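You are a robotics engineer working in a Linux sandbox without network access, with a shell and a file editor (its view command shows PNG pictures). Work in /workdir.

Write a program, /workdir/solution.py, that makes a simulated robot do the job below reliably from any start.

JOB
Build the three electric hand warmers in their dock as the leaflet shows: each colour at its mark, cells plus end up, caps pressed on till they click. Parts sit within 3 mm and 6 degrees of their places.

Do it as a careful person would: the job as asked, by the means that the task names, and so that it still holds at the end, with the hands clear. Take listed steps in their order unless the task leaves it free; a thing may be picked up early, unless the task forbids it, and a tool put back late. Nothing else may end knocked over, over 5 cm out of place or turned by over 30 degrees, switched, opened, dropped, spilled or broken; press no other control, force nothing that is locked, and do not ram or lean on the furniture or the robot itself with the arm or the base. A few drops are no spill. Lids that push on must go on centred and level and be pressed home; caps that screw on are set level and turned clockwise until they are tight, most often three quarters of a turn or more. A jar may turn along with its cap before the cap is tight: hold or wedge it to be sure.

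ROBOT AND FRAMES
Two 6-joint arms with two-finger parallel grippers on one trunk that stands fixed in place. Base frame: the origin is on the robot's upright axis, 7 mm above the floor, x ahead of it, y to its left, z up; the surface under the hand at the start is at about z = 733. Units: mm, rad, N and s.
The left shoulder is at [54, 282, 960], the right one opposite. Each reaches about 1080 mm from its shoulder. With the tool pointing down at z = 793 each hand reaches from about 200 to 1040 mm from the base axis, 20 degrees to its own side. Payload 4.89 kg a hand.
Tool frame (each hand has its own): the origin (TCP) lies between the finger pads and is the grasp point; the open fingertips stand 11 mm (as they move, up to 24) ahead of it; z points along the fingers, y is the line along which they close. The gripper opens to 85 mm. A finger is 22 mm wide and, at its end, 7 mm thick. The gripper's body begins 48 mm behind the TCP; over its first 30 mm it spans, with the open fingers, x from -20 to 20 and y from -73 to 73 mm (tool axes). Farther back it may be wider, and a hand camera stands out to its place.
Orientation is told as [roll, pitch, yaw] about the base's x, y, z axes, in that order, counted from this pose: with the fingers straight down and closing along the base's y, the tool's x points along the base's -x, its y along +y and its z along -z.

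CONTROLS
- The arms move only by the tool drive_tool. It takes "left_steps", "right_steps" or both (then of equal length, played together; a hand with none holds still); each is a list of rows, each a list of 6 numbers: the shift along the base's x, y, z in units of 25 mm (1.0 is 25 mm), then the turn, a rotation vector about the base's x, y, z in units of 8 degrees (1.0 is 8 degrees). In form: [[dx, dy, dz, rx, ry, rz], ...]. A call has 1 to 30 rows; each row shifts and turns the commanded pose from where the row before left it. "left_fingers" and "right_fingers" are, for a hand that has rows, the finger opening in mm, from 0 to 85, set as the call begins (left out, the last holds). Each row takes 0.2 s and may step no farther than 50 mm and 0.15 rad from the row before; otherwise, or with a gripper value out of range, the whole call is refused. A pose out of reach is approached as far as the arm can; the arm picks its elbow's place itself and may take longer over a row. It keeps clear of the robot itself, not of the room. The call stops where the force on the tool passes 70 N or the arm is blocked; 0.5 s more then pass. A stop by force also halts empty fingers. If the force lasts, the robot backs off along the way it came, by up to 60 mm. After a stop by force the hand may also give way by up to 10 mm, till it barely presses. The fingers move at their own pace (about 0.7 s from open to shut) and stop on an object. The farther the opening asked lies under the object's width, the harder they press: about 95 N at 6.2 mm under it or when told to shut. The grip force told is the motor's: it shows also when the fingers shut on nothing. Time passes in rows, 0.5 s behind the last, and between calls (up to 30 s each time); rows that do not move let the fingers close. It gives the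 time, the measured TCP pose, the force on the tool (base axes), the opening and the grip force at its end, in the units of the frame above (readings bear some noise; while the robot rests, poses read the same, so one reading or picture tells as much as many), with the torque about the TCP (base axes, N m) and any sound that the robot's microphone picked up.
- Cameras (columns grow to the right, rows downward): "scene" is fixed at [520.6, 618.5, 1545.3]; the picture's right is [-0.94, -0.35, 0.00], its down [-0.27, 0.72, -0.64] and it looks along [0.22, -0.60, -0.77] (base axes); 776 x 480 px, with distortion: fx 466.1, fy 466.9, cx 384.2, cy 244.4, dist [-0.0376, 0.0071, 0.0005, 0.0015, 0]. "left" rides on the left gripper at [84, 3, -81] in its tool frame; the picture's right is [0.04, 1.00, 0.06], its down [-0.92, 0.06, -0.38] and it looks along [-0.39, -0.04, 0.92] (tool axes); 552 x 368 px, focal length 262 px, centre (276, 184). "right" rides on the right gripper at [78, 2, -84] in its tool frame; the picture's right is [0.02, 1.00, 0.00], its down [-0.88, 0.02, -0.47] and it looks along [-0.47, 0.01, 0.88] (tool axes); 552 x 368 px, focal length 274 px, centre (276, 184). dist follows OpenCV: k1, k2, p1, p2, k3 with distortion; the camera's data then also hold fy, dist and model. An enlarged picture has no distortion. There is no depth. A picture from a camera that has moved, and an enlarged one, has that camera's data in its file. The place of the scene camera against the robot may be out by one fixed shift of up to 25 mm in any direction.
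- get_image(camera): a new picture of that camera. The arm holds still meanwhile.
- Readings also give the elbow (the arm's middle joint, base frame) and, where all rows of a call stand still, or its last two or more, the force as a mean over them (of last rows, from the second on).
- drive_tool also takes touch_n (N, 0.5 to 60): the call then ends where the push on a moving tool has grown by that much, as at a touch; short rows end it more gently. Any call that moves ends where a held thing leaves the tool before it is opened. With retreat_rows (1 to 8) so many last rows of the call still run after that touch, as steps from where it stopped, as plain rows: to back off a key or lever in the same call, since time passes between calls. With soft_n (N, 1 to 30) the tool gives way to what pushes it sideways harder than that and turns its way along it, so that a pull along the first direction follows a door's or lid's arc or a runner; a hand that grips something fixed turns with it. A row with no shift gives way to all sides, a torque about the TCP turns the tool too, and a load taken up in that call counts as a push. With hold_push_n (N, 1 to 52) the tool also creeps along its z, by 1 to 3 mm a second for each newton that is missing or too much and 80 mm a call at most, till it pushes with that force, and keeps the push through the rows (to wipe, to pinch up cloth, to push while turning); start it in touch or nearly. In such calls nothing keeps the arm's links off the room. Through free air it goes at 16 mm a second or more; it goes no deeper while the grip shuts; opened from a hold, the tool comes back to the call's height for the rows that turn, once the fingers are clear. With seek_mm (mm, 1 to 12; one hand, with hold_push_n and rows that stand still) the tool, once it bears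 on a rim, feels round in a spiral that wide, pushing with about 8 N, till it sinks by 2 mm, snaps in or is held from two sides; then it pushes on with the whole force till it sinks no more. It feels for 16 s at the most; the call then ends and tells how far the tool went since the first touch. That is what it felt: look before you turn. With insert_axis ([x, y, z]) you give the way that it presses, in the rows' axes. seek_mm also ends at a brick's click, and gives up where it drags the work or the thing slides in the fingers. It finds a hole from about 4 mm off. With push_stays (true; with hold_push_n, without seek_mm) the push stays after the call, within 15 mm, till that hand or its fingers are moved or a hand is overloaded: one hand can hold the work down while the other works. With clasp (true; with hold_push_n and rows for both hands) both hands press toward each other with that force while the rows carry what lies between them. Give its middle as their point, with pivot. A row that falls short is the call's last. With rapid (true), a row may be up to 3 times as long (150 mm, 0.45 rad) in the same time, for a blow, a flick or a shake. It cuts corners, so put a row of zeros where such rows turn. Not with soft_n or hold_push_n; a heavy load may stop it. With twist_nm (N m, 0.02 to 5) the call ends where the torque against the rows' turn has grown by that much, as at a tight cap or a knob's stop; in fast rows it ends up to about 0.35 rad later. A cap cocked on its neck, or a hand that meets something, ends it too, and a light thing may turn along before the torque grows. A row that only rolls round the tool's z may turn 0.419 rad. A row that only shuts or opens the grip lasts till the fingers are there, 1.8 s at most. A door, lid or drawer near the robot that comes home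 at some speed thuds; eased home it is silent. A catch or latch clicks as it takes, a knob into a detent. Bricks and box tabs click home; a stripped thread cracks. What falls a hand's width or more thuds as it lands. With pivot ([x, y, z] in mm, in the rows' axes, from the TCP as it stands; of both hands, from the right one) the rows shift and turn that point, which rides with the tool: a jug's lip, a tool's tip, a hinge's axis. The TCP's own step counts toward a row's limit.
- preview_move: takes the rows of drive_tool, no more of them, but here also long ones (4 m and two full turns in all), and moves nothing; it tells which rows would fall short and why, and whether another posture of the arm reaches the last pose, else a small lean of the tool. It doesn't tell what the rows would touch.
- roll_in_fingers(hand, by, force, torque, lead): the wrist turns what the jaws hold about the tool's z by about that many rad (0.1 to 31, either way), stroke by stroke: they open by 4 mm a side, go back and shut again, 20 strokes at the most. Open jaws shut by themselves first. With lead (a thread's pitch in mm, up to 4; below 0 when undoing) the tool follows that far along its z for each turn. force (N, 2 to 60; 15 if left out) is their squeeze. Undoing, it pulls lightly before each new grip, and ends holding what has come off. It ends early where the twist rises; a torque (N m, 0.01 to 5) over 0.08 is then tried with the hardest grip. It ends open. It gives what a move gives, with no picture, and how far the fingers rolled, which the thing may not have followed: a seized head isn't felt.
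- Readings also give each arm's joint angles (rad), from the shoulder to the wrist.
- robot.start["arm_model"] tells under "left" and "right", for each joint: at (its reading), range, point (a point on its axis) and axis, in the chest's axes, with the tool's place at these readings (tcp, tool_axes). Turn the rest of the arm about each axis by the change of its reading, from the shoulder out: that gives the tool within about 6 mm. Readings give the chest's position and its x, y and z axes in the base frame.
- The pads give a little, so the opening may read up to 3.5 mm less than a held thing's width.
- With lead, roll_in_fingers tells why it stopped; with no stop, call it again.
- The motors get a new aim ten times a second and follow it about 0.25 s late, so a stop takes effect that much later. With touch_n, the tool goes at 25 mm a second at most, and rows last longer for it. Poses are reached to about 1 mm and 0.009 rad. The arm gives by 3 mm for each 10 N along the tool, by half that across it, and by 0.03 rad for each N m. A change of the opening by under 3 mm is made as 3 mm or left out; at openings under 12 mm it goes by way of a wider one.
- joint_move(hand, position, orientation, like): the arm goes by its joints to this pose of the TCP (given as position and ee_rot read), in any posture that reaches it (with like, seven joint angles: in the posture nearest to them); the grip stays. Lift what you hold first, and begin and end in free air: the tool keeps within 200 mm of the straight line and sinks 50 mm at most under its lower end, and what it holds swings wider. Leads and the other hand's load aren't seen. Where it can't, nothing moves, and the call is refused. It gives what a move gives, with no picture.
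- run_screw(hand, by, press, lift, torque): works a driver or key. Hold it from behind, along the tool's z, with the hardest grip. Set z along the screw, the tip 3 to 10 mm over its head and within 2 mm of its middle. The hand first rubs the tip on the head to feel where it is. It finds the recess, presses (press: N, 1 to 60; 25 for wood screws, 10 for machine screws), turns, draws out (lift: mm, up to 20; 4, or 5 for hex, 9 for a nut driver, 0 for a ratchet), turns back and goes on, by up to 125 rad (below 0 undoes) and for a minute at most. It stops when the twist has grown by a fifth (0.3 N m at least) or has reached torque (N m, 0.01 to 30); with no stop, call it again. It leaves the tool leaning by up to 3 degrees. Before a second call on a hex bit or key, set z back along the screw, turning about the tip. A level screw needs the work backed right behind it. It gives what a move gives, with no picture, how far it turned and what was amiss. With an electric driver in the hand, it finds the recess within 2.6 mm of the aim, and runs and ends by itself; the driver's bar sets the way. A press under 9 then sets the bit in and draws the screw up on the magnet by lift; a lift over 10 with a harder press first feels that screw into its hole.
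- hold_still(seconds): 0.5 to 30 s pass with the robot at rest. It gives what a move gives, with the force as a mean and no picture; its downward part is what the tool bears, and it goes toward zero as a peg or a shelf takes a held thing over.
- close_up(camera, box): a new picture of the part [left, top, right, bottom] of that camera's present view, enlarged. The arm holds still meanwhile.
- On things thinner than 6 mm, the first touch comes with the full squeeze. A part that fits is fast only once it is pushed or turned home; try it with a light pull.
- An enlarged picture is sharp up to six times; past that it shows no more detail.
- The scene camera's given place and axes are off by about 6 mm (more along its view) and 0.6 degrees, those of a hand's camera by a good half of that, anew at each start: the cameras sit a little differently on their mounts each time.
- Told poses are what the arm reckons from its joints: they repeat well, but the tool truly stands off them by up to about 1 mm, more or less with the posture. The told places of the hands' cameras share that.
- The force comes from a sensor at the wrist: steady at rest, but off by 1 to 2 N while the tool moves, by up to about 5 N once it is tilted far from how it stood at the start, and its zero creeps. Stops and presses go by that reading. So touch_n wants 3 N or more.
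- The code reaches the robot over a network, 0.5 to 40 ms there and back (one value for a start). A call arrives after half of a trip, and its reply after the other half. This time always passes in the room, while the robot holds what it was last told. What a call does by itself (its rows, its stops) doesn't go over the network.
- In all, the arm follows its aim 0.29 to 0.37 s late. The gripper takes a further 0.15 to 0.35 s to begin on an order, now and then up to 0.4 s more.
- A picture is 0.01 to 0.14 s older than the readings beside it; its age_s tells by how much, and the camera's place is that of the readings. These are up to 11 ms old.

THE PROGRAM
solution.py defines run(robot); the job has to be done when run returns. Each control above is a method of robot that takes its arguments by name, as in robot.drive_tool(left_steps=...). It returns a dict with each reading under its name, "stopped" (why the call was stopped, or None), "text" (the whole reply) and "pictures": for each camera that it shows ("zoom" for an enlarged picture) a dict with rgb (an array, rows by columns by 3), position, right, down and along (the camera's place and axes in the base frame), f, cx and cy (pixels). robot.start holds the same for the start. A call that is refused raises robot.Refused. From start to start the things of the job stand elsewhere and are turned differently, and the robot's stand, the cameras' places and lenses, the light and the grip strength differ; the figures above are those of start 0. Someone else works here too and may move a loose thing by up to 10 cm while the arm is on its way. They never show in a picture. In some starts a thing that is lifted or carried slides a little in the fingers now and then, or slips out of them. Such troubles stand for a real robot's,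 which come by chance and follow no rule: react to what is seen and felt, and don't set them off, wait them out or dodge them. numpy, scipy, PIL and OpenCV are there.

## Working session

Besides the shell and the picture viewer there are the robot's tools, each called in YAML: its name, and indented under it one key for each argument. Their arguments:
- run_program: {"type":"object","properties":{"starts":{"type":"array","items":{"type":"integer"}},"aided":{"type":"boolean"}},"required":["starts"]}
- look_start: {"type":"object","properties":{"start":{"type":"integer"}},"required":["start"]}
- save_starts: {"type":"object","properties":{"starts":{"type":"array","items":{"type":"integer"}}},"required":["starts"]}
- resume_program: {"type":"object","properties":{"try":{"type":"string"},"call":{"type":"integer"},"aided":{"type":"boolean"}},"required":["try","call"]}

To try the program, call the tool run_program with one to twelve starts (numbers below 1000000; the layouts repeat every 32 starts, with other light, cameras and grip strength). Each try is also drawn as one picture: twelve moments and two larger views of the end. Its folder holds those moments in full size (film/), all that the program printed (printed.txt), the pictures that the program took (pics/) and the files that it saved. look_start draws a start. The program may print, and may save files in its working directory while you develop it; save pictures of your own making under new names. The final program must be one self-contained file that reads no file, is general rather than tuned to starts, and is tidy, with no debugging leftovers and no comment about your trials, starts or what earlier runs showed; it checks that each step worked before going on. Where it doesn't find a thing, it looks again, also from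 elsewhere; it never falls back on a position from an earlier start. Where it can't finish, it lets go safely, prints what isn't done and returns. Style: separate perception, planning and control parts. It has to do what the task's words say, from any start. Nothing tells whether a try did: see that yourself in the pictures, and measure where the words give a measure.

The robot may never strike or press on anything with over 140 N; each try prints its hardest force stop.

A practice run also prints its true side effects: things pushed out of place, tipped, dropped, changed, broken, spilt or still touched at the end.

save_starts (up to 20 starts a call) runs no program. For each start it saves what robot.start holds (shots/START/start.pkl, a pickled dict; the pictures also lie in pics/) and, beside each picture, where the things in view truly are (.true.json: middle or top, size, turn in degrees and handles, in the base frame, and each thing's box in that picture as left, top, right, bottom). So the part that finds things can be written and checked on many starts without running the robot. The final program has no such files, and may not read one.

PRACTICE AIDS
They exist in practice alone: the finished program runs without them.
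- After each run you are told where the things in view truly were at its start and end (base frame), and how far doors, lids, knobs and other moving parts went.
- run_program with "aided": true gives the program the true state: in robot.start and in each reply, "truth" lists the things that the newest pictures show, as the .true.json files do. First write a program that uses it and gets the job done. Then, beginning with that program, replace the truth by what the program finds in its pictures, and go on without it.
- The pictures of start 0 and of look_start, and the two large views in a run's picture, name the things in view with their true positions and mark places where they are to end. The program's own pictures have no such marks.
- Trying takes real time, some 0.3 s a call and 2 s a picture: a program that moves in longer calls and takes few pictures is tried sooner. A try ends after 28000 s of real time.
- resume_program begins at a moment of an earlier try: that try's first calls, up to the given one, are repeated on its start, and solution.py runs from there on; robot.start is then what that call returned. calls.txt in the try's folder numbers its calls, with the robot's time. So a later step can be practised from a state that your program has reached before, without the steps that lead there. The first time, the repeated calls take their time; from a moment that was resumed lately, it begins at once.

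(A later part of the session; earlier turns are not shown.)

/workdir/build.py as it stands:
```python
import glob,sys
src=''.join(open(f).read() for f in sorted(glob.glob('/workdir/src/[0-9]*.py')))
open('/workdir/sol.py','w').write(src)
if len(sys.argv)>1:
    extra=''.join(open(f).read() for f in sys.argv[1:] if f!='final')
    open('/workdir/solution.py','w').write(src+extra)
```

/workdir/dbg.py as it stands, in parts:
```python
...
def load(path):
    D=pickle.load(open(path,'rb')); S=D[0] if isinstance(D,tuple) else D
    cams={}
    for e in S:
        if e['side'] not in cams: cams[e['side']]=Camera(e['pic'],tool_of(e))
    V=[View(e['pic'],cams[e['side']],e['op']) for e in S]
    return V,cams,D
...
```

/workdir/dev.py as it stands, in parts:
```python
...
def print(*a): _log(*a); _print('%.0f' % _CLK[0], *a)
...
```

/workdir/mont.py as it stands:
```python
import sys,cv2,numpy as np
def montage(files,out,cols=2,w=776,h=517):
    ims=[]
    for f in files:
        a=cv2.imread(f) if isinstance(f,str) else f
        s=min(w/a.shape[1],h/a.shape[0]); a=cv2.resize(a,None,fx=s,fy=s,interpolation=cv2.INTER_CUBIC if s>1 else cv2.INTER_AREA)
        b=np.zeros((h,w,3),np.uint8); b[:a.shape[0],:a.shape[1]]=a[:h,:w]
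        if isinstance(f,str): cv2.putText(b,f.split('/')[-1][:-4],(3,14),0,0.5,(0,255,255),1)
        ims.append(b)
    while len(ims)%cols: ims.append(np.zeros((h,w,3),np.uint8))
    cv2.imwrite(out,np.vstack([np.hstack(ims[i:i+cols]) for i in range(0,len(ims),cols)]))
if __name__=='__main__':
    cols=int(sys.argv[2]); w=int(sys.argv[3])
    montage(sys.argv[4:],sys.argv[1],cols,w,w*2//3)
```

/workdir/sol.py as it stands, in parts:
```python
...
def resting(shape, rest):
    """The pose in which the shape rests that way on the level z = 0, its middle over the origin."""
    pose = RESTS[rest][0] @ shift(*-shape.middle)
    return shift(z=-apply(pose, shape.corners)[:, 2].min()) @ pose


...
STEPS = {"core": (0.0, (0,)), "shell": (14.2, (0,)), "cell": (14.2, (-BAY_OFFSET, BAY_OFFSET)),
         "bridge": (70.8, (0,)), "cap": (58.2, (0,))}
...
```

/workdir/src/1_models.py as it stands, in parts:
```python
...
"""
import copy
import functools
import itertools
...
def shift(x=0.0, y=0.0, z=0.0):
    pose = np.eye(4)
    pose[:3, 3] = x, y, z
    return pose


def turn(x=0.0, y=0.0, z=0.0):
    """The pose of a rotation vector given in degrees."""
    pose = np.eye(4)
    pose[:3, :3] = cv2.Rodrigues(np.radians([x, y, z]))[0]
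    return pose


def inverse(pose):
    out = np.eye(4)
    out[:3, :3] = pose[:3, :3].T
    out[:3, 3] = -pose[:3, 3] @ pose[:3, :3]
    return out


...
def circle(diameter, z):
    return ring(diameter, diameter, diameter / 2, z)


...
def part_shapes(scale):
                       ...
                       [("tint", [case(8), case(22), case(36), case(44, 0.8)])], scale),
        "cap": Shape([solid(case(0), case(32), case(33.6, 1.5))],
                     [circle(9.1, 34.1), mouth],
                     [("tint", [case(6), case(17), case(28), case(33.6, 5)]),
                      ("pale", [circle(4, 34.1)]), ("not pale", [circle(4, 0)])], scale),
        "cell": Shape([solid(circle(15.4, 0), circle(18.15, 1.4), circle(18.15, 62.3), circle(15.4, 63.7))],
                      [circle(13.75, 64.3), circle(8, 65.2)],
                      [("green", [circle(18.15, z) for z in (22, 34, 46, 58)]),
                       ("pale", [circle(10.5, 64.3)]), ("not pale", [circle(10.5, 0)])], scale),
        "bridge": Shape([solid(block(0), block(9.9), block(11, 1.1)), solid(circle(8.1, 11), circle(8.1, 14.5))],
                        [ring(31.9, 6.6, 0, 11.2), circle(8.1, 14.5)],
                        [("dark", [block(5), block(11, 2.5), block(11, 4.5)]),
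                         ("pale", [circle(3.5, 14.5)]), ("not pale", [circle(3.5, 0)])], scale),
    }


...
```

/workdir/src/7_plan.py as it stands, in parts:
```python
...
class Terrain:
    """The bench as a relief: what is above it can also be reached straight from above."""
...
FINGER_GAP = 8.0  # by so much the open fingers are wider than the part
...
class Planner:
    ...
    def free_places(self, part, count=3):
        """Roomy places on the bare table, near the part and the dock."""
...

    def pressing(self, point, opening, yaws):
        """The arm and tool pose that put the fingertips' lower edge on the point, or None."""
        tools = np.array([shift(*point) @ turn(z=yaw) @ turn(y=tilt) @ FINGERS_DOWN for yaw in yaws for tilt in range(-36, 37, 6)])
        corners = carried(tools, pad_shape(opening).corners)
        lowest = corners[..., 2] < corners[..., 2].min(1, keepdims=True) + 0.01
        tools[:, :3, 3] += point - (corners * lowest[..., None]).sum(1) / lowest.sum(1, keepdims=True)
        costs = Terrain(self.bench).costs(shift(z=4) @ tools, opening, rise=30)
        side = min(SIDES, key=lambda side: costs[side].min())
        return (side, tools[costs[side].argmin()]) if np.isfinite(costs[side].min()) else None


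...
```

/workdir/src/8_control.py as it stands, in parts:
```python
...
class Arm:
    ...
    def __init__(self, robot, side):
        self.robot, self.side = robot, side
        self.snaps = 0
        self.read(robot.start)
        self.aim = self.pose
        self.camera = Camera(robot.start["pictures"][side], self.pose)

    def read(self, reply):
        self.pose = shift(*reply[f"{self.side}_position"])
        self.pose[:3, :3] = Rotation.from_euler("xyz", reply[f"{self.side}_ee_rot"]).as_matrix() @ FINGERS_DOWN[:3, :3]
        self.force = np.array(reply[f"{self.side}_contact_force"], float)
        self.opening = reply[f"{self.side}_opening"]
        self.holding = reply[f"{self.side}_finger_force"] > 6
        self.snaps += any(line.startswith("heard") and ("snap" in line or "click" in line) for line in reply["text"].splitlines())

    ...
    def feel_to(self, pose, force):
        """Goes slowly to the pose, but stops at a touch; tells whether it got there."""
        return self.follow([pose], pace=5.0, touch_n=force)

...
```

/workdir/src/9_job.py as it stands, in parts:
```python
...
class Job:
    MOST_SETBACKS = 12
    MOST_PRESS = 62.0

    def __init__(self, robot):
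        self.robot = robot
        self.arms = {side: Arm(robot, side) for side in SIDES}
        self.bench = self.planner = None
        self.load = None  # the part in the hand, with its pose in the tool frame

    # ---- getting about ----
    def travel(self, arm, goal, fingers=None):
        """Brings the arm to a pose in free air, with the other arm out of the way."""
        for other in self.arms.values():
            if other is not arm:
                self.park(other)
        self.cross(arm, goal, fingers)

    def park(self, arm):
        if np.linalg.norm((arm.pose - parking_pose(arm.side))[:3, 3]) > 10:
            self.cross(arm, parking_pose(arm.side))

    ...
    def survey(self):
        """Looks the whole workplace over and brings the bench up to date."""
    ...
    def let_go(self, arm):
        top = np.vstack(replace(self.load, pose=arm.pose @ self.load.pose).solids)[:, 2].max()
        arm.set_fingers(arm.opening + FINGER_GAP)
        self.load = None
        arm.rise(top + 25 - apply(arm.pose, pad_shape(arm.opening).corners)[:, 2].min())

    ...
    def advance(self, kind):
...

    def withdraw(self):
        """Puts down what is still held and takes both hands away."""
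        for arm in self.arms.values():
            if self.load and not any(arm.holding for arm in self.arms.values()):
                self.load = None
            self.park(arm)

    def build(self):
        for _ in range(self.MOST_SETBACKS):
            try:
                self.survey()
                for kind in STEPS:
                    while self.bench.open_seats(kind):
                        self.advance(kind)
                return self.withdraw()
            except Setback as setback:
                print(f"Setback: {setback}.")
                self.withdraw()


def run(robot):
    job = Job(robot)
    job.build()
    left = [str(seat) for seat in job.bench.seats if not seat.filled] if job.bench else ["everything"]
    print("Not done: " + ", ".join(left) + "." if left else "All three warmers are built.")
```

```bash
cd /workdir && ls -la runs/009_start0 | head -20 && head -150 runs/009_start0/log.txt | cut -c1-220
```

```text
total 351000
drwxr-xr-x  4 agent agent      4096 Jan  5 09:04 .
drwxr-xr-x 17 agent agent      4096 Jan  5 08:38 ..
-rw-r--r--  1 agent agent     25325 Jan  1  1970 calls.txt
drwxr-xr-x  2 agent agent      4096 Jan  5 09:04 film
-rw-r--r--  1 agent agent   1354921 Jan  1  1970 film.png
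-rw-r--r--  1 agent agent     13752 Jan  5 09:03 log.txt
drwxr-xr-x  2 agent agent     36864 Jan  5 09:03 pics
-rw-r--r--  1 agent agent       996 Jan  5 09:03 printed.txt
-rw-r--r--  1 agent agent 357873572 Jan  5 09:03 rec.pkl
-rw-r--r--  1 agent agent     82969 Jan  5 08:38 solution.py
  56.7 dock [843.5  30.7 754.9] -141.3 s=0.9518
  56.7 cands 83 trays 2 sockets 6 cpu 8.7
  99.4 stock #109 18 of 18 zooms 39 cpu 3.3 
   teal coreU m0.85 [832.6 225.5 769.5] y108 t0
   purple coreU m0.84 [890.1 227.2 768.8] y34 t0
   pink coreU m0.82 [903.5 324.2 770.7] y74 t8
   purple shellU m0.89 [852.5 378.5 760.5] y10 t0
   teal shellU m0.88 [719.  413.8 760.3] y4 t0
   pink shellU m0.87 [903.8 399.8 762.5] y136 t6
   cellU m0.91 [ 947.5 -366.7  768.6] y20 t0
   cellU m0.90 [ 985.7 -192.2  763. ] y61 t0
   cellU m0.89 [ 950.6 -243.9  768.6] y19 t0
   cellU m0.88 [ 821.5 -367.3  768.8] y81 t0
   cellU m0.85 [ 835.4 -253.2  769.2] y66 t0
   cellU m0.76 [ 853.3 -199.   768.9] y30 t0
   bridgeU m0.96 [ 690.2 -333.   739.9] y38 t0
   bridgeU m0.96 [ 795.9 -329.4  745.8] y57 t0
   bridgeU m0.96 [ 695.5 -243.1  740. ] y60 t0
   pink capU m0.93 [829.  290.1 754.5] y73 t0
   purple capU m0.92 [719.3 253.4 754.7] y60 t0
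   teal capU m0.91 [710.8 312.7 754.4] y41 t0 
   obst [([489, 464], 265, 406), ([548, -461], 265, 185), ([1094, 468], 265, 642)]
  99.4 MOVE #109 ('purple coreU m0.84 [890.1 227.2 768.8] y34 t0', 'left', 'cost 0.8 w 23.1 tilt 0', 'core of the purple warmer') cpu 0.2
 109.4    fit #112 core m0.93 d [ 0.4  0.2 -0. ] [-0.2  0.3 -0.6]
 117.5    fit #117 core m0.80 d [-0.3 -0.2  0.1] [-0.2  0.2 -0.1]
 117.5    dock True [0.2 0.2 0.4] 0.00
 123.9    fit #122 core m0.90 d [ 0.2 -0.2  0.8] [-0.2  0.2 -0.1]
 123.9 MOVE #122 ('teal coreU m0.85 [832.6 225.5 769.5] y108 t0', 'left', 'cost 0.9 w 23.1 tilt 0', 'core of the teal warmer') cpu 0.2
 128.1    fit #124 core m0.87 d [ 0.4 -0.3 -0.7] [ 0.4  0.  -0.2]
 137.2    fit #129 core m0.79 d [-0.2  0.1  0.5] [ 0.3  0.1 -0.1]
 137.2    fit #129 core m0.79 d [-0.2  0.2  0.5] [ 0.4  0.1 -0. ]
 137.2    dock True [0.1 0.  0.1] -0.09
 143.6    fit #134 core m0.92 d [-0.  -0.2  0.7] [-0.3  0.2 -0.2]
 143.6 MOVE #134 ('pink coreU m0.82 [903.5 324.2 770.7] y74 t8', 'left', 'cost 1.6 w 43.4 tilt 8', 'core of the pink warmer') cpu 0.1
 146.2    fit #136 core m0.88 d [-0.1  0.3  0.6] [0.2 0.  0.1]
 156.5    fit #141 core m0.75 d [ 0.   0.1 -0.2] [-0.2 -0.3  0.3]
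 156.5    fit #141 core m0.78 d [-0.1  0.1 -0.4] [-0.  -0.6  0.2]
 156.5    dock True [ 0.3  0.8 -0.2] 0.02
 159.2    #143 l [906.4  82.8 811. ] F [ 0.5  0.  -0.2] op 43.2 39.5 ["stopped in row 5 (left hand): the force on the tool changed by as much as was asked; the commanded pose now lies on the row's line"]
 160.4    fit #145 core m0.78 d [-0.2  0.  -0.2] [ 0.2 -0.4 -0.1]
 160.4    fit #145 core m0.73 d [-0.1 -0.  -0. ] [ 0.1 -0.1 -0. ]
 160.4    dock True [-0.2  0.3 -0.2] -0.09
 167.0    fit #150 core m0.85 d [ 0.2 -0.2  0.5] [ 0.1 -0.1 -0.2]
 167.0 MOVE #150 ('purple shellU m0.89 [852.5 378.5 760.5] y10 t0', 'left', 'cost 1.3 w 28.6 tilt 0', 'shell of the purple warmer') cpu 0.3
 171.7    fit #152 shell m0.95 d [ 0.1  0.4 -0. ] [0.  0.1 0. ]
 180.2    fit #157 shell m0.89 d [ 0.1  0.1 -0.7] [-0.2  0.3  0.1]
 180.2    dock True [-0.1 -1.2  0.5] 0.11
 187.3    fit #162 shell m0.89 d [0.6 0.3 0.1] [0.3 0.3 0.1]
 187.3 MOVE #162 ('teal shellU m0.88 [719.  413.8 760.3] y4 t0', 'left', 'cost 1.4 w 28.6 tilt 0', 'shell of the teal warmer') cpu 0.2
 190.7    fit #164 shell m0.97 d [ 0.3 -0.1 -0.7] [-0.1 -0.2  0. ]
 199.0    fit #169 shell m0.90 d [-0.1 -0.  -0.2] [-0.2 -0.  -0.1]
 199.0    dock True [-0.1 -0.   0.3] 0.04
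 205.7    fit #174 shell m0.85 d [-0.   0.3 -0.7] [-0.2  0.1  0.3]
 205.7 MOVE #174 ('pink shellU m0.87 [903.8 399.8 762.5] y136 t6', 'left', 'cost 2.1 w 48.8 tilt 8', 'shell of the pink warmer') cpu 0.1
 208.7    fit #176 shell m0.97 d [0.4 0.1 0.3] [-0.2 -0.  -0. ]
 217.8    fit #181 shell m0.81 d [-0.1  0.1 -0.4] [0.  0.2 0. ]
 217.8    dock True [-0.3  0.5 -0.2] -0.08
 222.2    #183 l [906.2  82.4 800.1] F [0.4 0.7 1.4] op 49.2 40.8 ["stopped in row 12 (left hand): the force on the tool changed by as much as was asked; the commanded pose now lies on the row's lin"]
 224.8    fit #186 shell m0.72 d [ 0.1 -0.3  0.7] [-0.2  0.1 -0.5]
 224.8 MOVE #186 ('cellU m0.88 [ 821.5 -367.3  768.8] y81 t0', 'right', 'cost 0.9 w 17.3 tilt 0', 'cell of the purple warmer') cpu 1.5
 234.6    fit #189 cell m0.93 d [ 0.3 -0.6  0.4] [-0.2 -0.2  0.8]
 242.6    fit #194 cell m0.26 d [-0.3 -0.2 -0.3] [-0.4  0.1  0. ]
 242.6    fit #194 cell m0.26 d [-0.3 -0.2 -0.3] [-0.4  0.1 -0. ]
 242.6 Setback: the cell does not sit in the fingers as it should.
 249.3    #196 r [ 630.1 -414.4 1020.5] F [ 0.  -0.1 -0.4] op 85.2 0.0 ['heard: thud, thud']
 303.2    dock True [ 0.5 -1.  -0.5] 0.03
 303.2 cands 50 trays 2 sockets 6 cpu 5.7
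 341.1 stock #284 11 of 12 zooms 27 cpu 2.4 
   cellU m0.91 [ 947.2 -366.7  768.8] y97 t0
   cellU m0.90 [ 950.2 -243.9  769. ] y23 t0
   cellU m0.88 [ 985.2 -192.4  763.4] y63 t0
   cellU m0.86 [ 835.1 -253.3  769.6] y62 t0
   cellU m0.76 [ 853.  -199.4  769.1] y27 t0
   bridgeU m0.96 [ 795.8 -329.4  746.1] y57 t0
   bridgeU m0.94 [ 689.9 -333.1  740.4] y38 t1
   bridgeU m0.93 [ 695.4 -243.3  740.2] y60 t0
   pink capU m0.92 [829.3 289.9 754.2] y73 t0
   teal capU m0.92 [710.9 312.4 754. ] y41 t0
   purple capU m0.86 [719.6 253.1 753.9] y59 t0 
   obst [([490, 465], 265, 418), ([547, -461], 265, 186), ([1095, 466], 265, 647)]
 341.1 MOVE #284 ('cellU m0.86 [ 835.1 -253.3  769.6] y62 t0', 'right', 'cost 0.9 w 17.3 tilt 0', 'cell of the purple warmer') cpu 1.2
 348.3    fit #286 cell m0.97 d [ 0.3 -0.   0.3] [ 0.1 -0.1  1.6]
 355.5    fit #291 cell m0.49 d [ 0.4  0.  -0.9] [-0.7  0.1 -0. ]
 355.5    fit #291 cell m0.65 d [ 0.7  0.2 -1.5] [-0.7  0.4  0. ]
 355.5    dock True [-0.3 -0.4  0.3] 0.06
 362.0    fit #296 cell m0.94 d [-0.4  0.5  1.7] [-0.2 -0.   0.2]
 362.0 MOVE #296 ('cellU m0.90 [ 950.2 -243.9  769. ] y23 t0', 'right', 'cost 1.1 w 17.3 tilt 8', 'cell of the teal warmer') cpu 0.9
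 365.4    fit #298 cell m0.95 d [0.5 0.1 0.8] [ 0.2 -0.1  1.7]
 372.3    fit #303 cell m0.92 d [-0.4 -0.2 -0.3] [-0.6  0.3  0. ]
 372.3    dock True [0.2 0.1 0. ] -0.05
 379.0    fit #308 cell m0.96 d [-0.2 -0.3  1.4] [ 0.3 -0.1  0.2]
 379.0 MOVE #308 ('cellU m0.76 [ 853.  -199.4  769.1] y27 t0', 'right', 'cost 1.4 w 17.3 tilt 0', 'cell of the purple warmer') cpu 1.1
 382.2    fit #310 cell m0.85 d [ 0.2 -0.1  0.3] [-0.3  0.3  0.1]
 389.3    fit #315 cell m0.11 d [ 0.7  0.6 -1.2] [ 0.5 -0.2 -0. ]
 389.3    fit #315 cell m0.22 d [ 1.2  0.9 -2.1] [ 0.3  0.  -0. ]
 389.3 Setback: the cell does not sit in the fingers as it should.
 396.4    #317 r [ 629.6 -414.9 1020.6] F [ 0.2 -0.1 -0.3] op 85.2 0.0 ['heard: thud, thud, thud, thud']
 452.8    dock True [ 0.   0.5 -0.5] 0.01
 452.8 cands 43 trays 2 sockets 6 cpu 6.1
 489.2 stock #402 8 of 10 zooms 24 cpu 2.2 
   cellU m0.91 [ 947.2 -366.5  768.9] y94 t0
   cellU m0.89 [ 985.4 -192.2  763.3] y65 t0
   bridgeU m0.96 [ 695.5 -243.1  739.6] y60 t0
   bridgeU m0.96 [ 690.2 -333.2  739.6] y38 t0
   bridgeU m0.95 [ 795.8 -329.2  746. ] y57 t0
   teal capU m0.93 [710.9 312.5 754. ] y41 t0
   pink capU m0.92 [829.4 290.  754.2] y73 t0
   purple capU m0.87 [719.5 253.3 754. ] y59 t0 
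   obst [([489, 465], 265, 413), ([547, -461], 265, 186), ([1094, 467], 265, 646)]
 489.2 MOVE #402 ('cellU m0.91 [ 947.2 -366.5  768.9] y94 t0', 'right', 'cost 1.6 w 17.3 tilt 8', 'cell of the purple warmer') cpu 0.8
 495.0    fit #404 cell m0.96 d [ 0.5 -0.4  0.3] [-0.  -0.2 -0.3]
 502.5    fit #409 cell m0.36 d [-0.6 -0.3 -0.5] [-0.2  0.3 -0. ]
 502.5    fit #409 cell m0.35 d [-0.7 -0.4 -0.4] [-0.2  0.3  0. ]
 502.5 Setback: the cell does not sit in the fingers as it should.
 509.4    #411 r [ 629.  -414.5 1019.7] F [ 0.4  0.5 -0.6] op 84.8 0.1 ['heard: thud, thud, thud']
 563.0    dock True [-0.1 -0.1  0. ] 0.00
 563.0 cands 48 trays 2 sockets 6 cpu 5.8
 598.3 stock #493 7 of 10 zooms 21 cpu 2.4 
   cellU m0.87 [ 985.5 -192.1  763.9] y63 t0
   bridgeU m0.97 [ 690.  -333.2  740.4] y38 t0
   bridgeU m0.96 [ 695.3 -243.4  740.5] y60 t0
   bridgeU m0.93 [ 796.2 -329.1  745.4] y56 t0
   teal capU m0.92 [710.7 312.5 754.4] y41 t0
   pink capU m0.91 [829.3 289.9 754.2] y73 t0
   purple capU m0.84 [719.3 253.2 754.2] y60 t0 
   obst [([489, 465], 265, 418), ([548, -461], 265, 185), ([1095, 465], 265, 661)]
 598.3 MOVE #493 ('cellU m0.87 [ 985.5 -192.1  763.9] y63 t0', 'right', 'cost 2.5 w 17.3 tilt 16', 'cell of the teal warmer') cpu 0.9
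 605.0    fit #495 cell m0.96 d [ 0.5 -0.2 -0.5] [-0.  -0.2 -0.2]
 612.3    fit #500 cell m0.65 d [-0.   0.2 -0. ] [-0.1  0.1 -0. ]
 612.3    fit #500 cell m0.65 d [ 0.   0.2 -0.1] [-0.1  0.1  0. ]
 612.3    dock True [ 0.3 -0.3  0.5] 0.06
 618.9    fit #505 cell m0.94 d [-0.2 -0.1  0.7] [0.2 0.3 0.1]
 618.9 MOVE #505 None cpu 0.0
 618.9 Setback: no cell is to be found where it can be taken.
 678.7    dock True [-0.2  0.3 -0.5] -0.04
 678.7 cands 40 trays 2 sockets 6 cpu 5.6
 708.2 stock #583 6 of 9 zooms 18 cpu 2.0 
   bridgeU m0.98 [ 695.1 -243.5  741. ] y60 t0
   bridgeU m0.96 [ 689.8 -333.2  740.9] y38 t1
   bridgeU m0.75 [ 795.2 -329.3  746.3] y56 t1
   teal capU m0.92 [710.9 312.5 754.5] y40 t0
   pink capU m0.90 [829.2 290.1 754.5] y73 t0
   purple capU m0.85 [719.5 253.4 754.3] y59 t0 
   obst [([489, 465], 265, 405), ([547, -461], 265, 186), ([1052, -547], 102, 23), ([1094, 467], 265, 640)]
 708.2 MOVE #583 None cpu 0.0
 708.2 Setback: no cell is to be found where it can be taken.
 768.2    dock True [-0.1 -0.   0.2] -0.03
 768.2 cands 46 trays 2 sockets 6 cpu 5.4
 798.4 stock #661 6 of 9 zooms 18 cpu 2.2 
   bridgeU m0.97 [ 695.4 -243.5  740.2] y60 t0
```

```bash
cd /workdir && df -h . | tail -1; ls runs/009_start0/pics | head -5; ls runs/009_start0/pics | wc -l; head -5 runs/009_start0/calls.txt; cat > tmp/shrink.py <<'E'
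import pickle,sys
R=pickle.load(open(sys.argv[1],'rb')); pickle.dump(R[:int(sys.argv[2])],open(sys.argv[1],'wb'))
E
python3 tmp/shrink.py runs/009_start0/rec.pkl 506
cat > show.py <<'E'
import pickle,sys,cv2,numpy as np
from mont import montage
R=pickle.load(open(f'runs/{sys.argv[1]}/rec.pkl','rb')); ims=[]
cols=int(sys.argv[2]); w=int(sys.argv[3])
for k in map(int,sys.argv[4:]):
    p=R[k][2]['pictures']; im=np.ascontiguousarray(list(p.values())[0]['rgb'][...,::-1]); cv2.putText(im,str(k),(3,18),0,0.7,(0,255,255),2); ims.append(im)
montage(ims,'tmp/m.png',cols,w,w*2//3)
E
python3 show.py 009_start0 3 480 194 291 315 409 303 500
```

```text
/dev/vda        252G  2.3G   79G   3% /
000_left.json
000_left.png
000_right.json
000_right.png
000_scene.json
1166
1 2.1 s drive_tool
2 4.3 s drive_tool
3 4.3 s get_image
4 6.3 s drive_tool
5 6.3 s get_image
```

View /workdir/tmp/m.png

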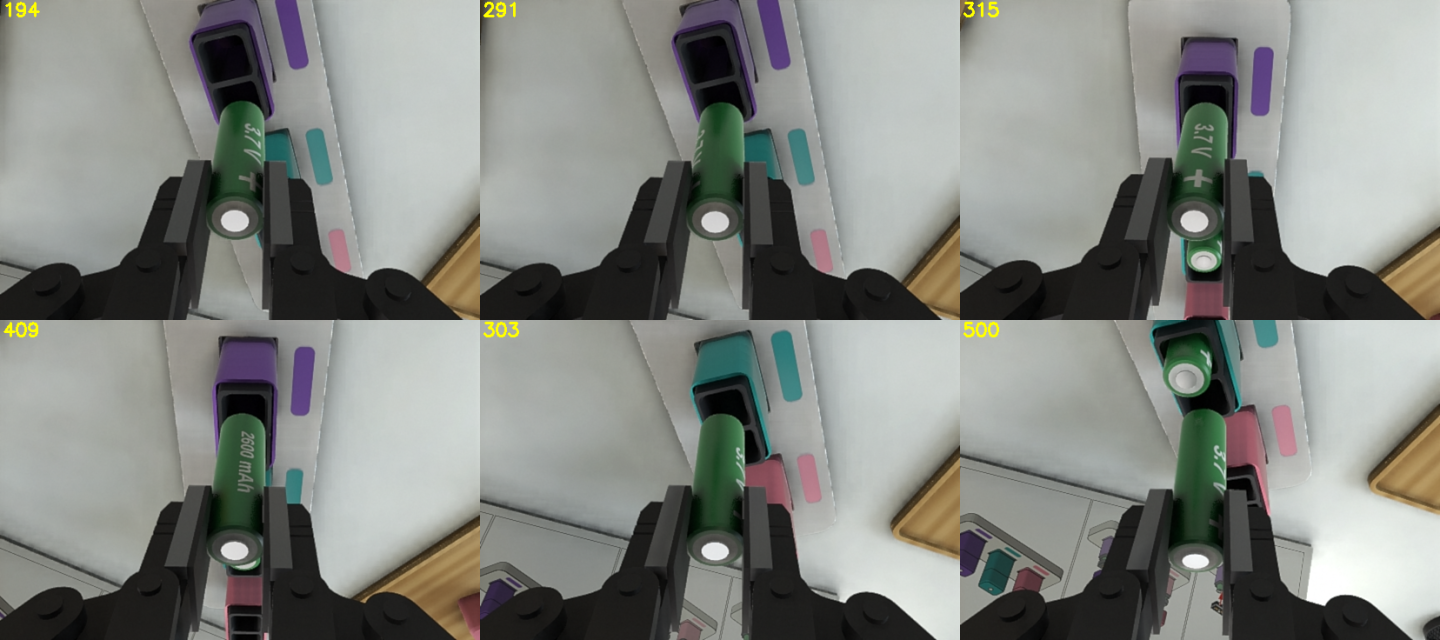

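```bash
cd /workdir && python3 - <<'E'
import re
def sub(f,a,b,n=1):
    s=open(f).read(); assert a in s,(f,a); open(f,'w').write(s.replace(a,b) if n==0 else s.replace(a,b,n))
sub('src/1_models.py','("pale", [circle(10.5, 64.3)]), ("not pale", [circle(10.5, 0)])','("pale", [circle(10.5, 64.3), circle(4, 65.2)]), ("not pale", [circle(10.5, 0)])')
sub('src/8_control.py','''        self.snaps = 0
''','''        self.snaps = 0
        self.load = None  # the part in the hand, with its pose in the tool frame
''')
sub('src/8_control.py','''reply[f"{self.side}_finger_force"] > 6
''','''reply[f"{self.side}_finger_force"] > 6 and self.opening > 5
''')
f='src/9_job.py'
sub(f,'''        self.load = None  # the part in the hand, with its pose in the tool frame
''','')
sub(f,'self.load','arm.load',0)
s=open(f).read()
i=s.index('    def withdraw(self):'); j=s.index('def run(robot)')
s=s[:i]+'''    def withdraw(self):
        """Puts down what is still held and takes both hands away."""
        for arm in self.arms.values():
            if arm.load and arm.holding:
                self.put_aside(arm)
            arm.load = None
            self.park(arm)

    def put_aside(self, arm):
        """Lowers the part onto a free place of the table by feel alone, however it is held."""
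        tool = self.planner.laying_aside(arm.side, replace(arm.load, pose=arm.pose @ arm.load.pose), arm.pose, arm.opening)
        self.travel(arm, shift(z=40) @ tool)
        arm.feel_to(shift(z=-10) @ tool, 4)
        self.let_go(arm)

    def open_seats(self):
        return [seat for seat in self.bench.seats if not seat.filled] if self.bench else ["everything"]

    def build(self):
        setbacks = collections.Counter()
        while setbacks[len(self.open_seats())] < self.MOST_SETBACKS:
            try:
                self.survey()
                for kind in STEPS:
                    while self.bench.open_seats(kind):
                        self.advance(kind)
                return self.withdraw()
            except Setback as setback:
                print(f"Setback: {setback}.")
                setbacks[len(self.open_seats())] += 1
                self.withdraw()


'''+s[j:]
s=s.replace('MOST_SETBACKS = 12','MOST_SETBACKS = 3')
open(f,'w').write(s)
sub('src/1_models.py','import copy\n','import collections\nimport copy\n')
sub('src/7_plan.py','''    def pressing(self''','''    def laying_aside(self, side, part, tool, width):
        """The tool pose that lays the held part on a free place of the table."""
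        tools = np.array([shift(*place, self.bench.table) @ turn(z=yaw) @ resting(part.shape, rest) @ inverse(part.pose) @ tool
                          for rest in RESTS for place in self.free_places(part) for yaw in range(0, 360, 30)])
        costs = Terrain(self.bench).costs(tools, width + FINGER_GAP)[side]
        return tools[(costs + 10 * (np.arange(len(tools)) >= len(tools) / len(RESTS))).argmin()]

    def pressing(self''')
E
python3 build.py dev.py && python3 -c "import solution"
```

```text
(no output)
```

run_program:
  starts: [0,1,2,3]

```text
start 0: the program ran to its end; ended at 876 s after 662 calls; force stops 0; side effects: none; picture: runs/010_start0/film.png
truly, at the start (base frame, mm): pink heater core middle [903.0, 325.0, 772.0], turned 75.0 degrees; pink metal shell middle [904.0, 400.0, 763.0], turned -44.0 degrees; rechargeable cell middle [986.0, -191.0, 764.0], turned -7.0 degrees; rechargeable cell middle [951.0, -243.0, 770.0], turned -25.0 degrees; contact bridge middle [696.0, -243.0, 740.0], turned -119.0 degrees; teal heater core middle [833.0, 225.0, 769.0], turned -72.0 degrees; teal metal shell middle [719.0, 414.0, 760.0], turned 5.0 degrees; rechargeable cell middle [948.0, -366.0, 770.0], turned -173.0 degrees; rechargeable cell middle [854.0, -199.0, 770.0], turned 37.0 degrees; contact bridge middle [691.0, -333.0, 740.0], turned 39.0 degrees; purple heater core middle [890.0, 227.0, 769.0], turned 34.0 degrees; purple metal shell middle [853.0, 379.0, 760.0], turned 11.0 degrees; rechargeable cell middle [836.0, -252.0, 770.0], turned 92.0 degrees; rechargeable cell middle [822.0, -367.0, 770.0], turned -13.0 degrees; contact bridge middle [797.0, -329.0, 746.0], turned -123.0 degrees; pink warmer cap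 middle [830.0, 290.0, 755.0], turned -106.0 degrees
truly, at the end (base frame, mm): pink heater core middle [907.0, 82.0, 777.0], turned -141.0 degrees; pink metal shell middle [908.0, 82.0, 781.0], turned -141.0 degrees; teal heater core middle [844.0, 31.0, 777.0], turned 39.0 degrees; teal metal shell middle [844.0, 31.0, 781.0], turned -141.0 degrees; contact bridge middle [907.0, 82.0, 821.0], turned 39.0 degrees; purple heater core middle [781.0, -20.0, 777.0], turned 39.0 degrees; purple metal shell middle [781.0, -20.0, 781.0], turned 39.0 degrees; pink warmer cap middle [907.0, 82.0, 818.0], turned -141.0 degrees; teal warmer cap middle [844.0, 31.0, 818.0], turned -141.0 degrees; purple warmer cap middle [781.0, -20.0, 818.0], turned -141.0 degrees; lid middle [544.0, -468.0, 943.0], turned 125.0 degrees; water bottle middle [544.0, -468.0, 840.0], turned 125.0 degrees; mug middle [509.0, 457.0, 781.0], turned -12.0 degrees
332 Setback: the dock is no longer where it was.
482 Setback: the dock is no longer where it was.
664 Setback: the dock is no longer where it was.
876 All three warmers are built.
calls 663 pics 263

start 1: the program ran to its end; ended at 944 s after 749 calls; force stops 0; side effects: none; picture: runs/010_start1/film.png
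truly, at the start (base frame, mm): pink heater core middle [701.0, 298.0, 785.0], turned 109.0 degrees; pink metal shell middle [818.0, 397.0, 775.0], turned 95.0 degrees; rechargeable cell middle [928.0, -283.0, 786.0], turned -110.0 degrees; rechargeable cell middle [949.0, -317.0, 786.0], turned 88.0 degrees; contact bridge middle [736.0, -360.0, 754.0], turned 83.0 degrees; teal heater core middle [882.0, 408.0, 785.0], turned 44.0 degrees; teal metal shell middle [724.0, 213.0, 777.0], turned 27.0 degrees; rechargeable cell middle [1006.0, -378.0, 786.0], turned 144.0 degrees; rechargeable cell middle [897.0, -231.0, 786.0], turned 22.0 degrees; contact bridge middle [674.0, -372.0, 754.0], turned 72.0 degrees; purple heater core middle [766.0, 315.0, 785.0], turned -99.0 degrees; purple metal shell middle [883.0, 219.0, 775.0], turned 65.0 degrees; rechargeable cell middle [900.0, -308.0, 786.0], turned 69.0 degrees; rechargeable cell middle [903.0, -386.0, 786.0], turned 129.0 degrees; contact bridge middle [717.0, -435.0, 754.0], turned 169.0 degrees; pink warmer cap middle [590.0, 386.0, 764.0], turned 62.0 degrees
truly, at the end (base frame, mm): pink heater core middle [818.0, 88.0, 794.0], turned 110.0 degrees; pink metal shell middle [818.0, 88.0, 798.0], turned -70.0 degrees; rechargeable cell middle [670.0, 92.0, 780.0], turned -98.0 degrees; rechargeable cell middle [844.0, 14.0, 809.0], turned 127.0 degrees; contact bridge middle [736.0, -360.0, 754.0], turned 83.0 degrees; teal heater core middle [848.0, 4.0, 794.0], turned -71.0 degrees; teal metal shell middle [848.0, 5.0, 798.0], turned -71.0 degrees; rechargeable cell middle [1006.0, -378.0, 786.0], turned 144.0 degrees; rechargeable cell middle [880.0, -89.0, 809.0], turned 31.0 degrees; contact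 bridge middle [674.0, -372.0, 754.0], turned 72.0 degrees; purple heater core middle [876.0, -78.0, 794.0], turned 110.0 degrees; purple metal shell middle [876.0, -78.0, 798.0], turned 110.0 degrees; rechargeable cell middle [900.0, -308.0, 786.0], turned 69.0 degrees; rechargeable cell middle [814.0, 99.0, 809.0], turned 159.0 degrees; contact bridge middle [717.0, -435.0, 754.0], turned 169.0 degrees; pink warmer cap middle [590.0, 386.0, 764.0], turned 62.0 degrees
282 Setback: the cell of the purple warmer does not go home.
413 Setback: the cell does not go into its place.
618 Setback: the cell of the teal warmer does not go home.
764 Setback: the cell does not go into its place.
933 Setback: the cell does not go into its place.
944 Not done: cell of the pink warmer, cell of the teal warmer, cell of the teal warmer, cell of the purple warmer, cell of the purple warmer, bridge of the pink warmer, bridge of the teal warmer, bridge of the purple warmer, cap of the pink warmer, cap of the teal warmer, cap of the purple warmer.
calls 750 pics 326

start 2: the program ran to its end; ended at 698 s after 602 calls; force stops 0; side effects: none; picture: runs/010_start2/film.png
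truly, at the start (base frame, mm): pink heater core middle [892.0, 402.0, 776.0], turned 151.0 degrees; pink metal shell middle [810.0, 282.0, 763.0], turned -146.0 degrees; rechargeable cell middle [959.0, -153.0, 774.0], turned -64.0 degrees; rechargeable cell middle [957.0, -251.0, 774.0], turned -37.0 degrees; contact bridge middle [731.0, -319.0, 742.0], turned 113.0 degrees; teal heater core middle [702.0, 410.0, 773.0], turned 55.0 degrees; teal metal shell middle [853.0, 448.0, 763.0], turned 143.0 degrees; rechargeable cell middle [1061.0, -294.0, 768.0], turned 1.0 degrees; rechargeable cell middle [888.0, -168.0, 774.0], turned -10.0 degrees; contact bridge middle [829.0, -330.0, 748.0], turned -42.0 degrees; purple heater core middle [792.0, 385.0, 773.0], turned 40.0 degrees; purple metal shell middle [890.0, 293.0, 763.0], turned 127.0 degrees; rechargeable cell middle [905.0, -244.0, 774.0], turned -60.0 degrees; rechargeable cell middle [903.0, -344.0, 774.0], turned 180.0 degrees; contact bridge middle [779.0, -216.0, 748.0], turned 107.0 degrees; pink warmer cap middle [766.0, 444.0, 760.0], turned 58.0 degrees
truly, at the end (base frame, mm): pink heater core middle [886.0, 133.0, 782.0], turned -110.0 degrees; pink metal shell middle [886.0, 133.0, 786.0], turned -110.0 degrees; rechargeable cell middle [861.0, 62.0, 797.0], turned -2.0 degrees; rechargeable cell middle [931.0, -171.0, 750.0], turned 19.0 degrees; contact bridge middle [731.0, -319.0, 742.0], turned 113.0 degrees; teal heater core middle [857.0, 51.0, 782.0], turned 69.0 degrees; teal metal shell middle [857.0, 51.0, 786.0], turned -111.0 degrees; rechargeable cell middle [890.0, 144.0, 797.0], turned 28.0 degrees; rechargeable cell middle [823.0, -42.0, 797.0], turned 13.0 degrees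; contact bridge middle [829.0, -330.0, 748.0], turned -42.0 degrees; purple heater core middle [827.0, -31.0, 782.0], turned 70.0 degrees; purple metal shell middle [827.0, -31.0, 786.0], turned 70.0 degrees; rechargeable cell middle [831.0, -21.0, 797.0], turned -1.0 degrees; rechargeable cell middle [853.0, 40.0, 797.0], turned -153.0 degrees; contact bridge middle [779.0, -216.0, 748.0], turned 107.0 degrees; pink warmer cap middle [766.0, 444.0, 760.0], turned 58.0 degrees
287 Setback: the right arm was stopped on its way.
404 Setback: the dock is no longer where it was.
519 Setback: no cell is to be found where it can be taken.
606 Setback: no cell is to be found where it can be taken.
694 Setback: no cell is to be found where it can be taken.
698 Not done: cell of the pink warmer, bridge of the pink warmer, bridge of the teal warmer, bridge of the purple warmer, cap of the pink warmer, cap of the teal warmer, cap of the purple warmer.
calls 603 pics 296

start 3: the program ran to its end; ended at 473 s after 421 calls; force stops 0; side effects: none; picture: runs/010_start3/film.png
truly, at the start (base frame, mm): pink heater core middle [716.0, 365.0, 782.0], turned 168.0 degrees; pink metal shell middle [893.0, 229.0, 772.0], turned -6.0 degrees; rechargeable cell middle [976.0, -161.0, 783.0], turned 71.0 degrees; rechargeable cell middle [1025.0, -251.0, 783.0], turned -147.0 degrees; contact bridge middle [716.0, -352.0, 751.0], turned -134.0 degrees; teal heater core middle [848.0, 323.0, 782.0], turned 147.0 degrees; teal metal shell middle [800.0, 212.0, 772.0], turned -114.0 degrees; rechargeable cell middle [1103.0, -391.0, 777.0], turned 168.0 degrees; rechargeable cell middle [930.0, -227.0, 783.0], turned -56.0 degrees; contact bridge middle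 [777.0, -398.0, 751.0], turned -143.0 degrees; purple heater core middle [860.0, 404.0, 782.0], turned -101.0 degrees; purple metal shell middle [768.0, 306.0, 772.0], turned 72.0 degrees; rechargeable cell middle [956.0, -274.0, 783.0], turned -91.0 degrees; rechargeable cell middle [1004.0, -281.0, 783.0], turned 64.0 degrees; contact bridge middle [738.0, -281.0, 751.0], turned -56.0 degrees; pink warmer cap middle [588.0, 314.0, 761.0], turned -177.0 degrees
truly, at the end (base frame, mm): pink heater core middle [806.0, 61.0, 791.0], turned 144.0 degrees; pink metal shell middle [806.0, 61.0, 795.0], turned -36.0 degrees; rechargeable cell middle [976.0, -161.0, 783.0], turned 71.0 degrees; rechargeable cell middle [1025.0, -251.0, 783.0], turned -147.0 degrees; contact bridge middle [716.0, -352.0, 751.0], turned -134.0 degrees; teal heater core middle [878.0, 9.0, 791.0], turned 144.0 degrees; teal metal shell middle [878.0, 9.0, 795.0], turned 144.0 degrees; rechargeable cell middle [1103.0, -391.0, 777.0], turned 168.0 degrees; rechargeable cell middle [930.0, -227.0, 783.0], turned -56.0 degrees; contact bridge middle [777.0, -398.0, 751.0], turned -143.0 degrees; purple heater core middle [949.0, -43.0, 791.0], turned 144.0 degrees; purple metal shell middle [662.0, -28.0, 766.0], turned -60.0 degrees; rechargeable cell middle [956.0, -274.0, 783.0], turned -91.0 degrees; rechargeable cell middle [1004.0, -281.0, 783.0], turned 64.0 degrees; contact bridge middle [738.0, -281.0, 751.0], turned -56.0 degrees; pink warmer cap middle [588.0, 314.0, 761.0], turned -177.0 degrees
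216 Setback: the purple shell cannot be set down as it is held.
341 Setback: the dock is no longer where it was.
461 Setback: the dock is no longer where it was.
473 Not done: shell of the purple warmer, cell of the pink warmer, cell of the pink warmer, cell of the teal warmer, cell of the teal warmer, cell of the purple warmer, cell of the purple warmer, bridge of the pink warmer, bridge of the teal warmer, bridge of the purple warmer, cap of the pink warmer, cap of the teal warmer, cap of the purple warmer.
calls 422 pics 222
```

```bash
cd /workdir; lg(){ grep -v '^   [a-z]' runs/$1/log.txt | cut -c1-170; }; lg 010_start0 | awk '$1>322' | sed 's/stopped in row/row/; s/the force on the tool changed by.*/touch/' | head -120
```

```text
 322.4    #244 r [885.6  69.2 860.8] F [ 0.7  0.1 -2. ] op 17.2 36.1 ["row 8 (right hand): touch
 324.0    fit #246 cell m0.78 d [ 0.1  0.  -0.2] [-0.5  1.1  0. ]
 324.0    fit #246 cell m0.78 d [ 0.9  0.3 -0.6] [-0.9  1.9 -0. ]
 324.0    dock True [-0.2  0.2 -0.1] -0.04
 326.6    #248 r [882.2  66.5 877.3] F [ 0.  -0.6 -0.4] op 17.2 36.5 ["row 4 (right hand): touch
 327.9    fit #250 cell m0.76 d [-0.7 -0.2 -0. ] [-0.6  1.5  0. ]
 327.9    fit #250 cell m0.77 d [-0.5 -0.1 -0.1] [-0.7  1.8  0. ]
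 327.9    dock True [0.2 0.  0. ] 0.11
 330.5    #252 r [885.3  68.8 876. ] F [-0.2 -0.2 -1.1] op 17.2 36.5 ["row 4 (right hand): touch
 331.7    fit #254 cell m0.78 d [ 0.5  0.2 -0.1] [-0.  0. -0.]
 331.7    fit #254 cell m0.74 d [ 1.5  0.5 -0.4] [-0.1 -0.2 -0. ]
 331.7    dock False [0. 0. 0.] 0.00
 331.7 Setback: the dock is no longer where it was.
 337.6    #256 r [514.  -16.1 803. ] F [ 0.  -0.6 -1.9] op 17.2 36.9 ["row 10 (right hand): touch
 397.0    dock True [-1.   0.3 -0.6] -0.31
 397.0 cands 48 trays 2 sockets 6 cpu 5.9
 439.1 stock #348 8 of 8 zooms 24 cpu 2.2 
 439.1 MOVE #348 ('cellU m0.89 [528.2  -7.9 764. ] y100 t0', 'left', 'cost 1.6 w 17.3 tilt 8', 'cell of the pink warmer') cpu 0.4
 449.4    fit #351 cell m0.92 d [ 0.5  0.9 -0.1] [-0.3 -0.3 -0.2]
 457.3    fit #356 cell m0.87 d [-0.1 -0.1 -0.6] [-0.2  0.7 -0. ]
 457.3    dock True [0.9 0.5 0.1] 0.12
 464.0    fit #361 cell m0.91 d [-0.5  0.   1.2] [ 0.9 -0.6 -0. ]
 464.0 MOVE #361 ('cellU m0.81 [ 985.2 -192.4  763.3] y55 t0', 'right', 'cost 3.7 w 17.3 tilt 24', 'cell of the pink warmer') cpu 0.2
 474.1    fit #364 cell m0.98 d [ 1.4 -0.2 -0. ] [ 0.  -0.1  0.8]
 481.9    fit #369 cell m0.76 d [-0.6 -0.2  0.4] [-0.8  1.2 -0. ]
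 481.9    fit #369 cell m0.78 d [-0.2  0.1  0.2] [-1.2  1.7  0. ]
 481.9    dock False [0. 0. 0.] 0.00
 481.9 Setback: the dock is no longer where it was.
 487.4    #371 r [614.5 -75.  803.6] F [ 1.   0.  -0.5] op 17.2 34.5 ["row 11 (right hand): touch
 548.5    dock True [-0.9 -0.5 -0.1] -0.13
 548.5 cands 44 trays 2 sockets 6 cpu 5.6
 582.0 stock #457 7 of 7 zooms 21 cpu 2.1 
 582.0 MOVE #457 ('cellU m0.76 [620.8 -72.5 763.4] y-5 t0', 'left', 'cost 2.5 w 17.3 tilt 16', 'cell of the pink warmer') cpu 0.3
 592.4    fit #460 cell m0.98 d [ 0.7  0.4 -0. ] [-0.3 -0.2 -0.1]
 600.5    fit #465 cell m0.75 d [-0.3 -0.1  0.2] [-1.3  1.4  0. ]
 600.5    fit #465 cell m0.79 d [ 2.6  1.8 -2.1] [-3.8  4.8  0. ]
 600.5    dock True [0.3 0.9 0.7] 0.12
 607.2    fit #470 cell m0.96 d [-0.2 -0.2  1.5] [-0.   0.4  0. ]
 607.2 MOVE #470 ('bridgeU m0.96 [ 795.7 -329.6  745.9] y56 t0', 'right', 'cost 3.3 w 22.6 tilt 8', 'bridge of the teal warmer') cpu 0.2
 616.4    fit #473 bridge m0.99 d [ 0.4 -0.5 -0.4] [ 0.7 -0.2  0.3]
 626.2    fit #478 bridge m0.82 d [ 0.4  0.3 -0.5] [ 0.2 -0.2 -0. ]
 626.2    dock True [-0.4 -1.1  0.1] -0.09
 631.3    fit #483 bridge m0.95 d [-0.4  0.2  1. ] [-0.1  0.4 -0.1]
 631.3 MOVE #483 ('bridgeU m0.98 [ 694.6 -243.4  740.4] y60 t1', 'right', 'cost 5.1 w 22.6 tilt 8', 'bridge of the purple warmer') cpu 0.1
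 634.1    fit #485 bridge m0.97 d [ 1.2  0.2 -0.5] [-0.3 -0.6  0.2]
 641.0    fit #490 bridge m0.91 d [-0.1  0.  -0.3] [ 0.3 -0.4  0. ]
 641.0    dock True [ 0.1 -0.3  0.3] 0.03
 646.1    fit #495 bridge m0.98 d [-0.5  0.4  1.3] [ 0.   0.6 -0.2]
 646.1 MOVE #495 ('bridgeU m0.94 [ 689.6 -333.   740.2] y38 t0', 'left', 'cost 6.7 w 43.0 tilt 24', 'bridge of the pink warmer') cpu 0.1
 655.8    fit #498 bridge m0.98 d [ 1.5  0.  -0.4] [ 0.3  0.  -0.1]
 663.7    fit #503 bridge m0.88 d [-0.   0.2 -0.6] [-0.1 -0.2 -0. ]
 663.7    dock False [0. 0. 0.] 0.00
 663.7 Setback: the dock is no longer where it was.
 669.7    #505 l [519.9   6.9 759.4] F [1.5 1.  0.4] op 42.8 45.1 ["row 11 (left hand): touch
 730.2    dock True [-0.   0.6 -0.8] -0.05
 730.2 cands 40 trays 2 sockets 6 cpu 6.6
 756.1 stock #578 4 of 4 zooms 12 cpu 2.0 
 756.1 MOVE #578 ('bridgeU m0.91 [526.7   3.  739.5] y59 t2', 'left', 'cost 3.6 w 43.0 tilt 8', 'bridge of the pink warmer') cpu 0.1
 760.5    fit #580 bridge m0.97 d [ 0.5 -0.3  0.3] [-0.4 -0.5 -0.1]
 768.2    fit #585 bridge m0.95 d [0.1 0.1 0. ] [-0.3 -0.3  0. ]
 768.2    dock True [-0.1  0.7  0.6] -0.13
 773.3    fit #590 bridge m0.98 d [ 0.7 -0.   1. ] [ 0.6  0.4 -0.3]
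 773.3 MOVE #590 ('purple capU m0.94 [719.5 253.6 754.2] y59 t0', 'left', 'cost 1.5 w 48.8 tilt 0', 'cap of the purple warmer') cpu 0.3
 775.9    fit #592 cap m0.94 d [ 0.8 -1.3 -0.8] [-0.4  0.4 -0.2]
 783.6    fit #597 cap m0.79 d [-0.1  0.5  0.1] [ 1.   0.8 -0.1]
 783.6    fit #597 cap m0.82 d [-0.1  0.6  0.1] [ 0.9  0.9 -0.1]
 783.6    dock True [ 0.  -0.4 -0.3] 0.11
 789.5    fit #602 cap m0.96 d [ 0.  -0.2  1.4] [0.1 0.  0.1]
 793.8    #605 l [780.6 -19.9 859.9] F [0.7 0.9 0.3] op 12.0 0.0 ["row 3 (left hand): touch
 795.0    #606 l [780.5 -19.8 859.7] F [0.9 0.8 6.9] op 12.0 0.1 []
 796.2    #607 l [780.8 -19.7 859.6] F [ 0.5  0.5 12.5] op 12.0 0.6 []
 797.4    #608 l [781.5 -19.6 859.6] F [ 0.   0.8 17.6] op 12.0 0.1 []
 798.6    #609 l [781.4 -19.6 859.7] F [ 0.1  1.6 24.9] op 12.0 0.0 []
 799.8    #610 l [781.3 -19.6 859.6] F [-0.6  2.2 31.7] op 12.0 0.4 []
 801.0    #611 l [781.3 -19.7 859.4] F [-1.6  2.7 36.7] op 12.0 0.4 []
 802.2    #612 l [781.7 -20.2 858. ] F [-2.5  2.4 41.6] op 12.0 1.0 ['heard: snap']
 803.8    fit #614 cap m0.87 d [ 0.7 -0.1  0.1] [-0.1 -0.1 -0.1]
 803.8 MOVE #614 ('teal capU m0.93 [710.9 312.9 754.2] y41 t0', 'left', 'cost 1.7 w 28.6 tilt 8', 'cap of the teal warmer') cpu 0.2
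 806.7    fit #616 cap m0.99 d [ 0.6 -0.2 -0.7] [-0.1  0.5  0.1]
 818.0    fit #621 cap m0.85 d [-0.1 -0.1  0.7] [ 0.4 -0.1  0.1]
 818.0    dock True [-0.1  0.5  0.8] 0.04
 821.5    #623 l [842.2  30.3 833.8] F [ 0.8  1.2 -1.1] op 28.4 42.6 ["row 8 (left hand): touch
 824.1    fit #626 cap m0.88 d [-0.1 -0.4  0.6] [ 0.7 -0.6  0.4]
 831.0    #629 l [847.6  29.7 860.9] F [1.  0.8 0.8] op 12.4 0.0 ["row 3 (left hand): touch
 832.2    #630 l [847.7  29.6 860.7] F [0.6 0.5 6.6] op 12.4 0.1 []
 833.4    #631 l [848.   29.7 860.6] F [ 0.2  0.8 11.7] op 12.4 0.0 []
 834.6    #632 l [848.1  30.  860.5] F [-0.2  0.5 16.5] op 12.4 0.2 []
 835.9    #633 l [848.3  29.8 860.4] F [-0.9  0.7 23.2] op 12.4 0.1 []
 837.1    #634 l [848.2  29.8 860.3] F [-0.4  1.3 27.9] op 12.4 0.6 []
 838.3    #635 l [848.3  29.5 859. ] F [-2.4  1.6 32.7] op 12.4 0.2 ['heard: snap']
 839.9    fit #637 cap m0.91 d [ 0.9 -0.5 -0.5] [0.5 0.9 0.4]
 839.9 MOVE #637 ('pink capU m0.91 [829.3 290.3 754.2] y73 t0', 'left', 'cost 2.1 w 48.8 tilt 8', 'cap of the pink warmer') cpu 0.1
 842.2    fit #639 cap m0.95 d [ 0.9 -0.5 -0.3] [ 0.4  0.7 -0.2]
 849.8    fit #644 cap m0.87 d [ 0.2  0.1 -0.1] [ 1.2  1.1 -0. ]
 849.8    dock True [ 0.3  0.3 -0.2] -0.03
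 853.3    #646 l [905.4  84.1 830.4] F [1.  0.5 0.9] op 48.8 44.9 ["row 8 (left hand): touch
 856.6    fit #649 cap m0.96 d [-0.2 -0.1  1.1] [1.5 1.  0.2]
 861.2    #652 l [910.2  81.7 861.6] F [0.9 0.5 1.3] op 12.0 0.4 ["row 3 (left hand): touch
 862.4    #653 l [910.1  81.9 861.4] F [-0.1  0.7  7. ] op 12.0 0.2 []
 863.6    #654 l [909.8  81.6 861.3] F [ 0.8  1.6 11.7] op 12.0 0.4 []
 864.8    #655 l [910.4  81.6 861.2] F [-1.   1.  15.7] op 12.0 0.6 []
 866.0    #656 l [910.2  81.8 861.2] F [-0.4  1.2 22.3] op 12.0 0.4 []
 867.2    #657 l [910.1  81.7 861. ] F [-0.4  1.4 28.2] op 12.0 0.3 []
 868.5    #658 l [910.2  81.5 860.9] F [-2.2  3.  32.9] op 12.0 0.2 []
 869.7    #659 l [910.1  81.5 859.8] F [-0.8  1.7 38. ] op 12.0 1.2 ['heard: snap']
 871.3    fit #661 cap m0.90 d [ 0.3 -0.3 -0. ] [-0.4 -1.   0.6]
 875.5 All three warmers are built.
```

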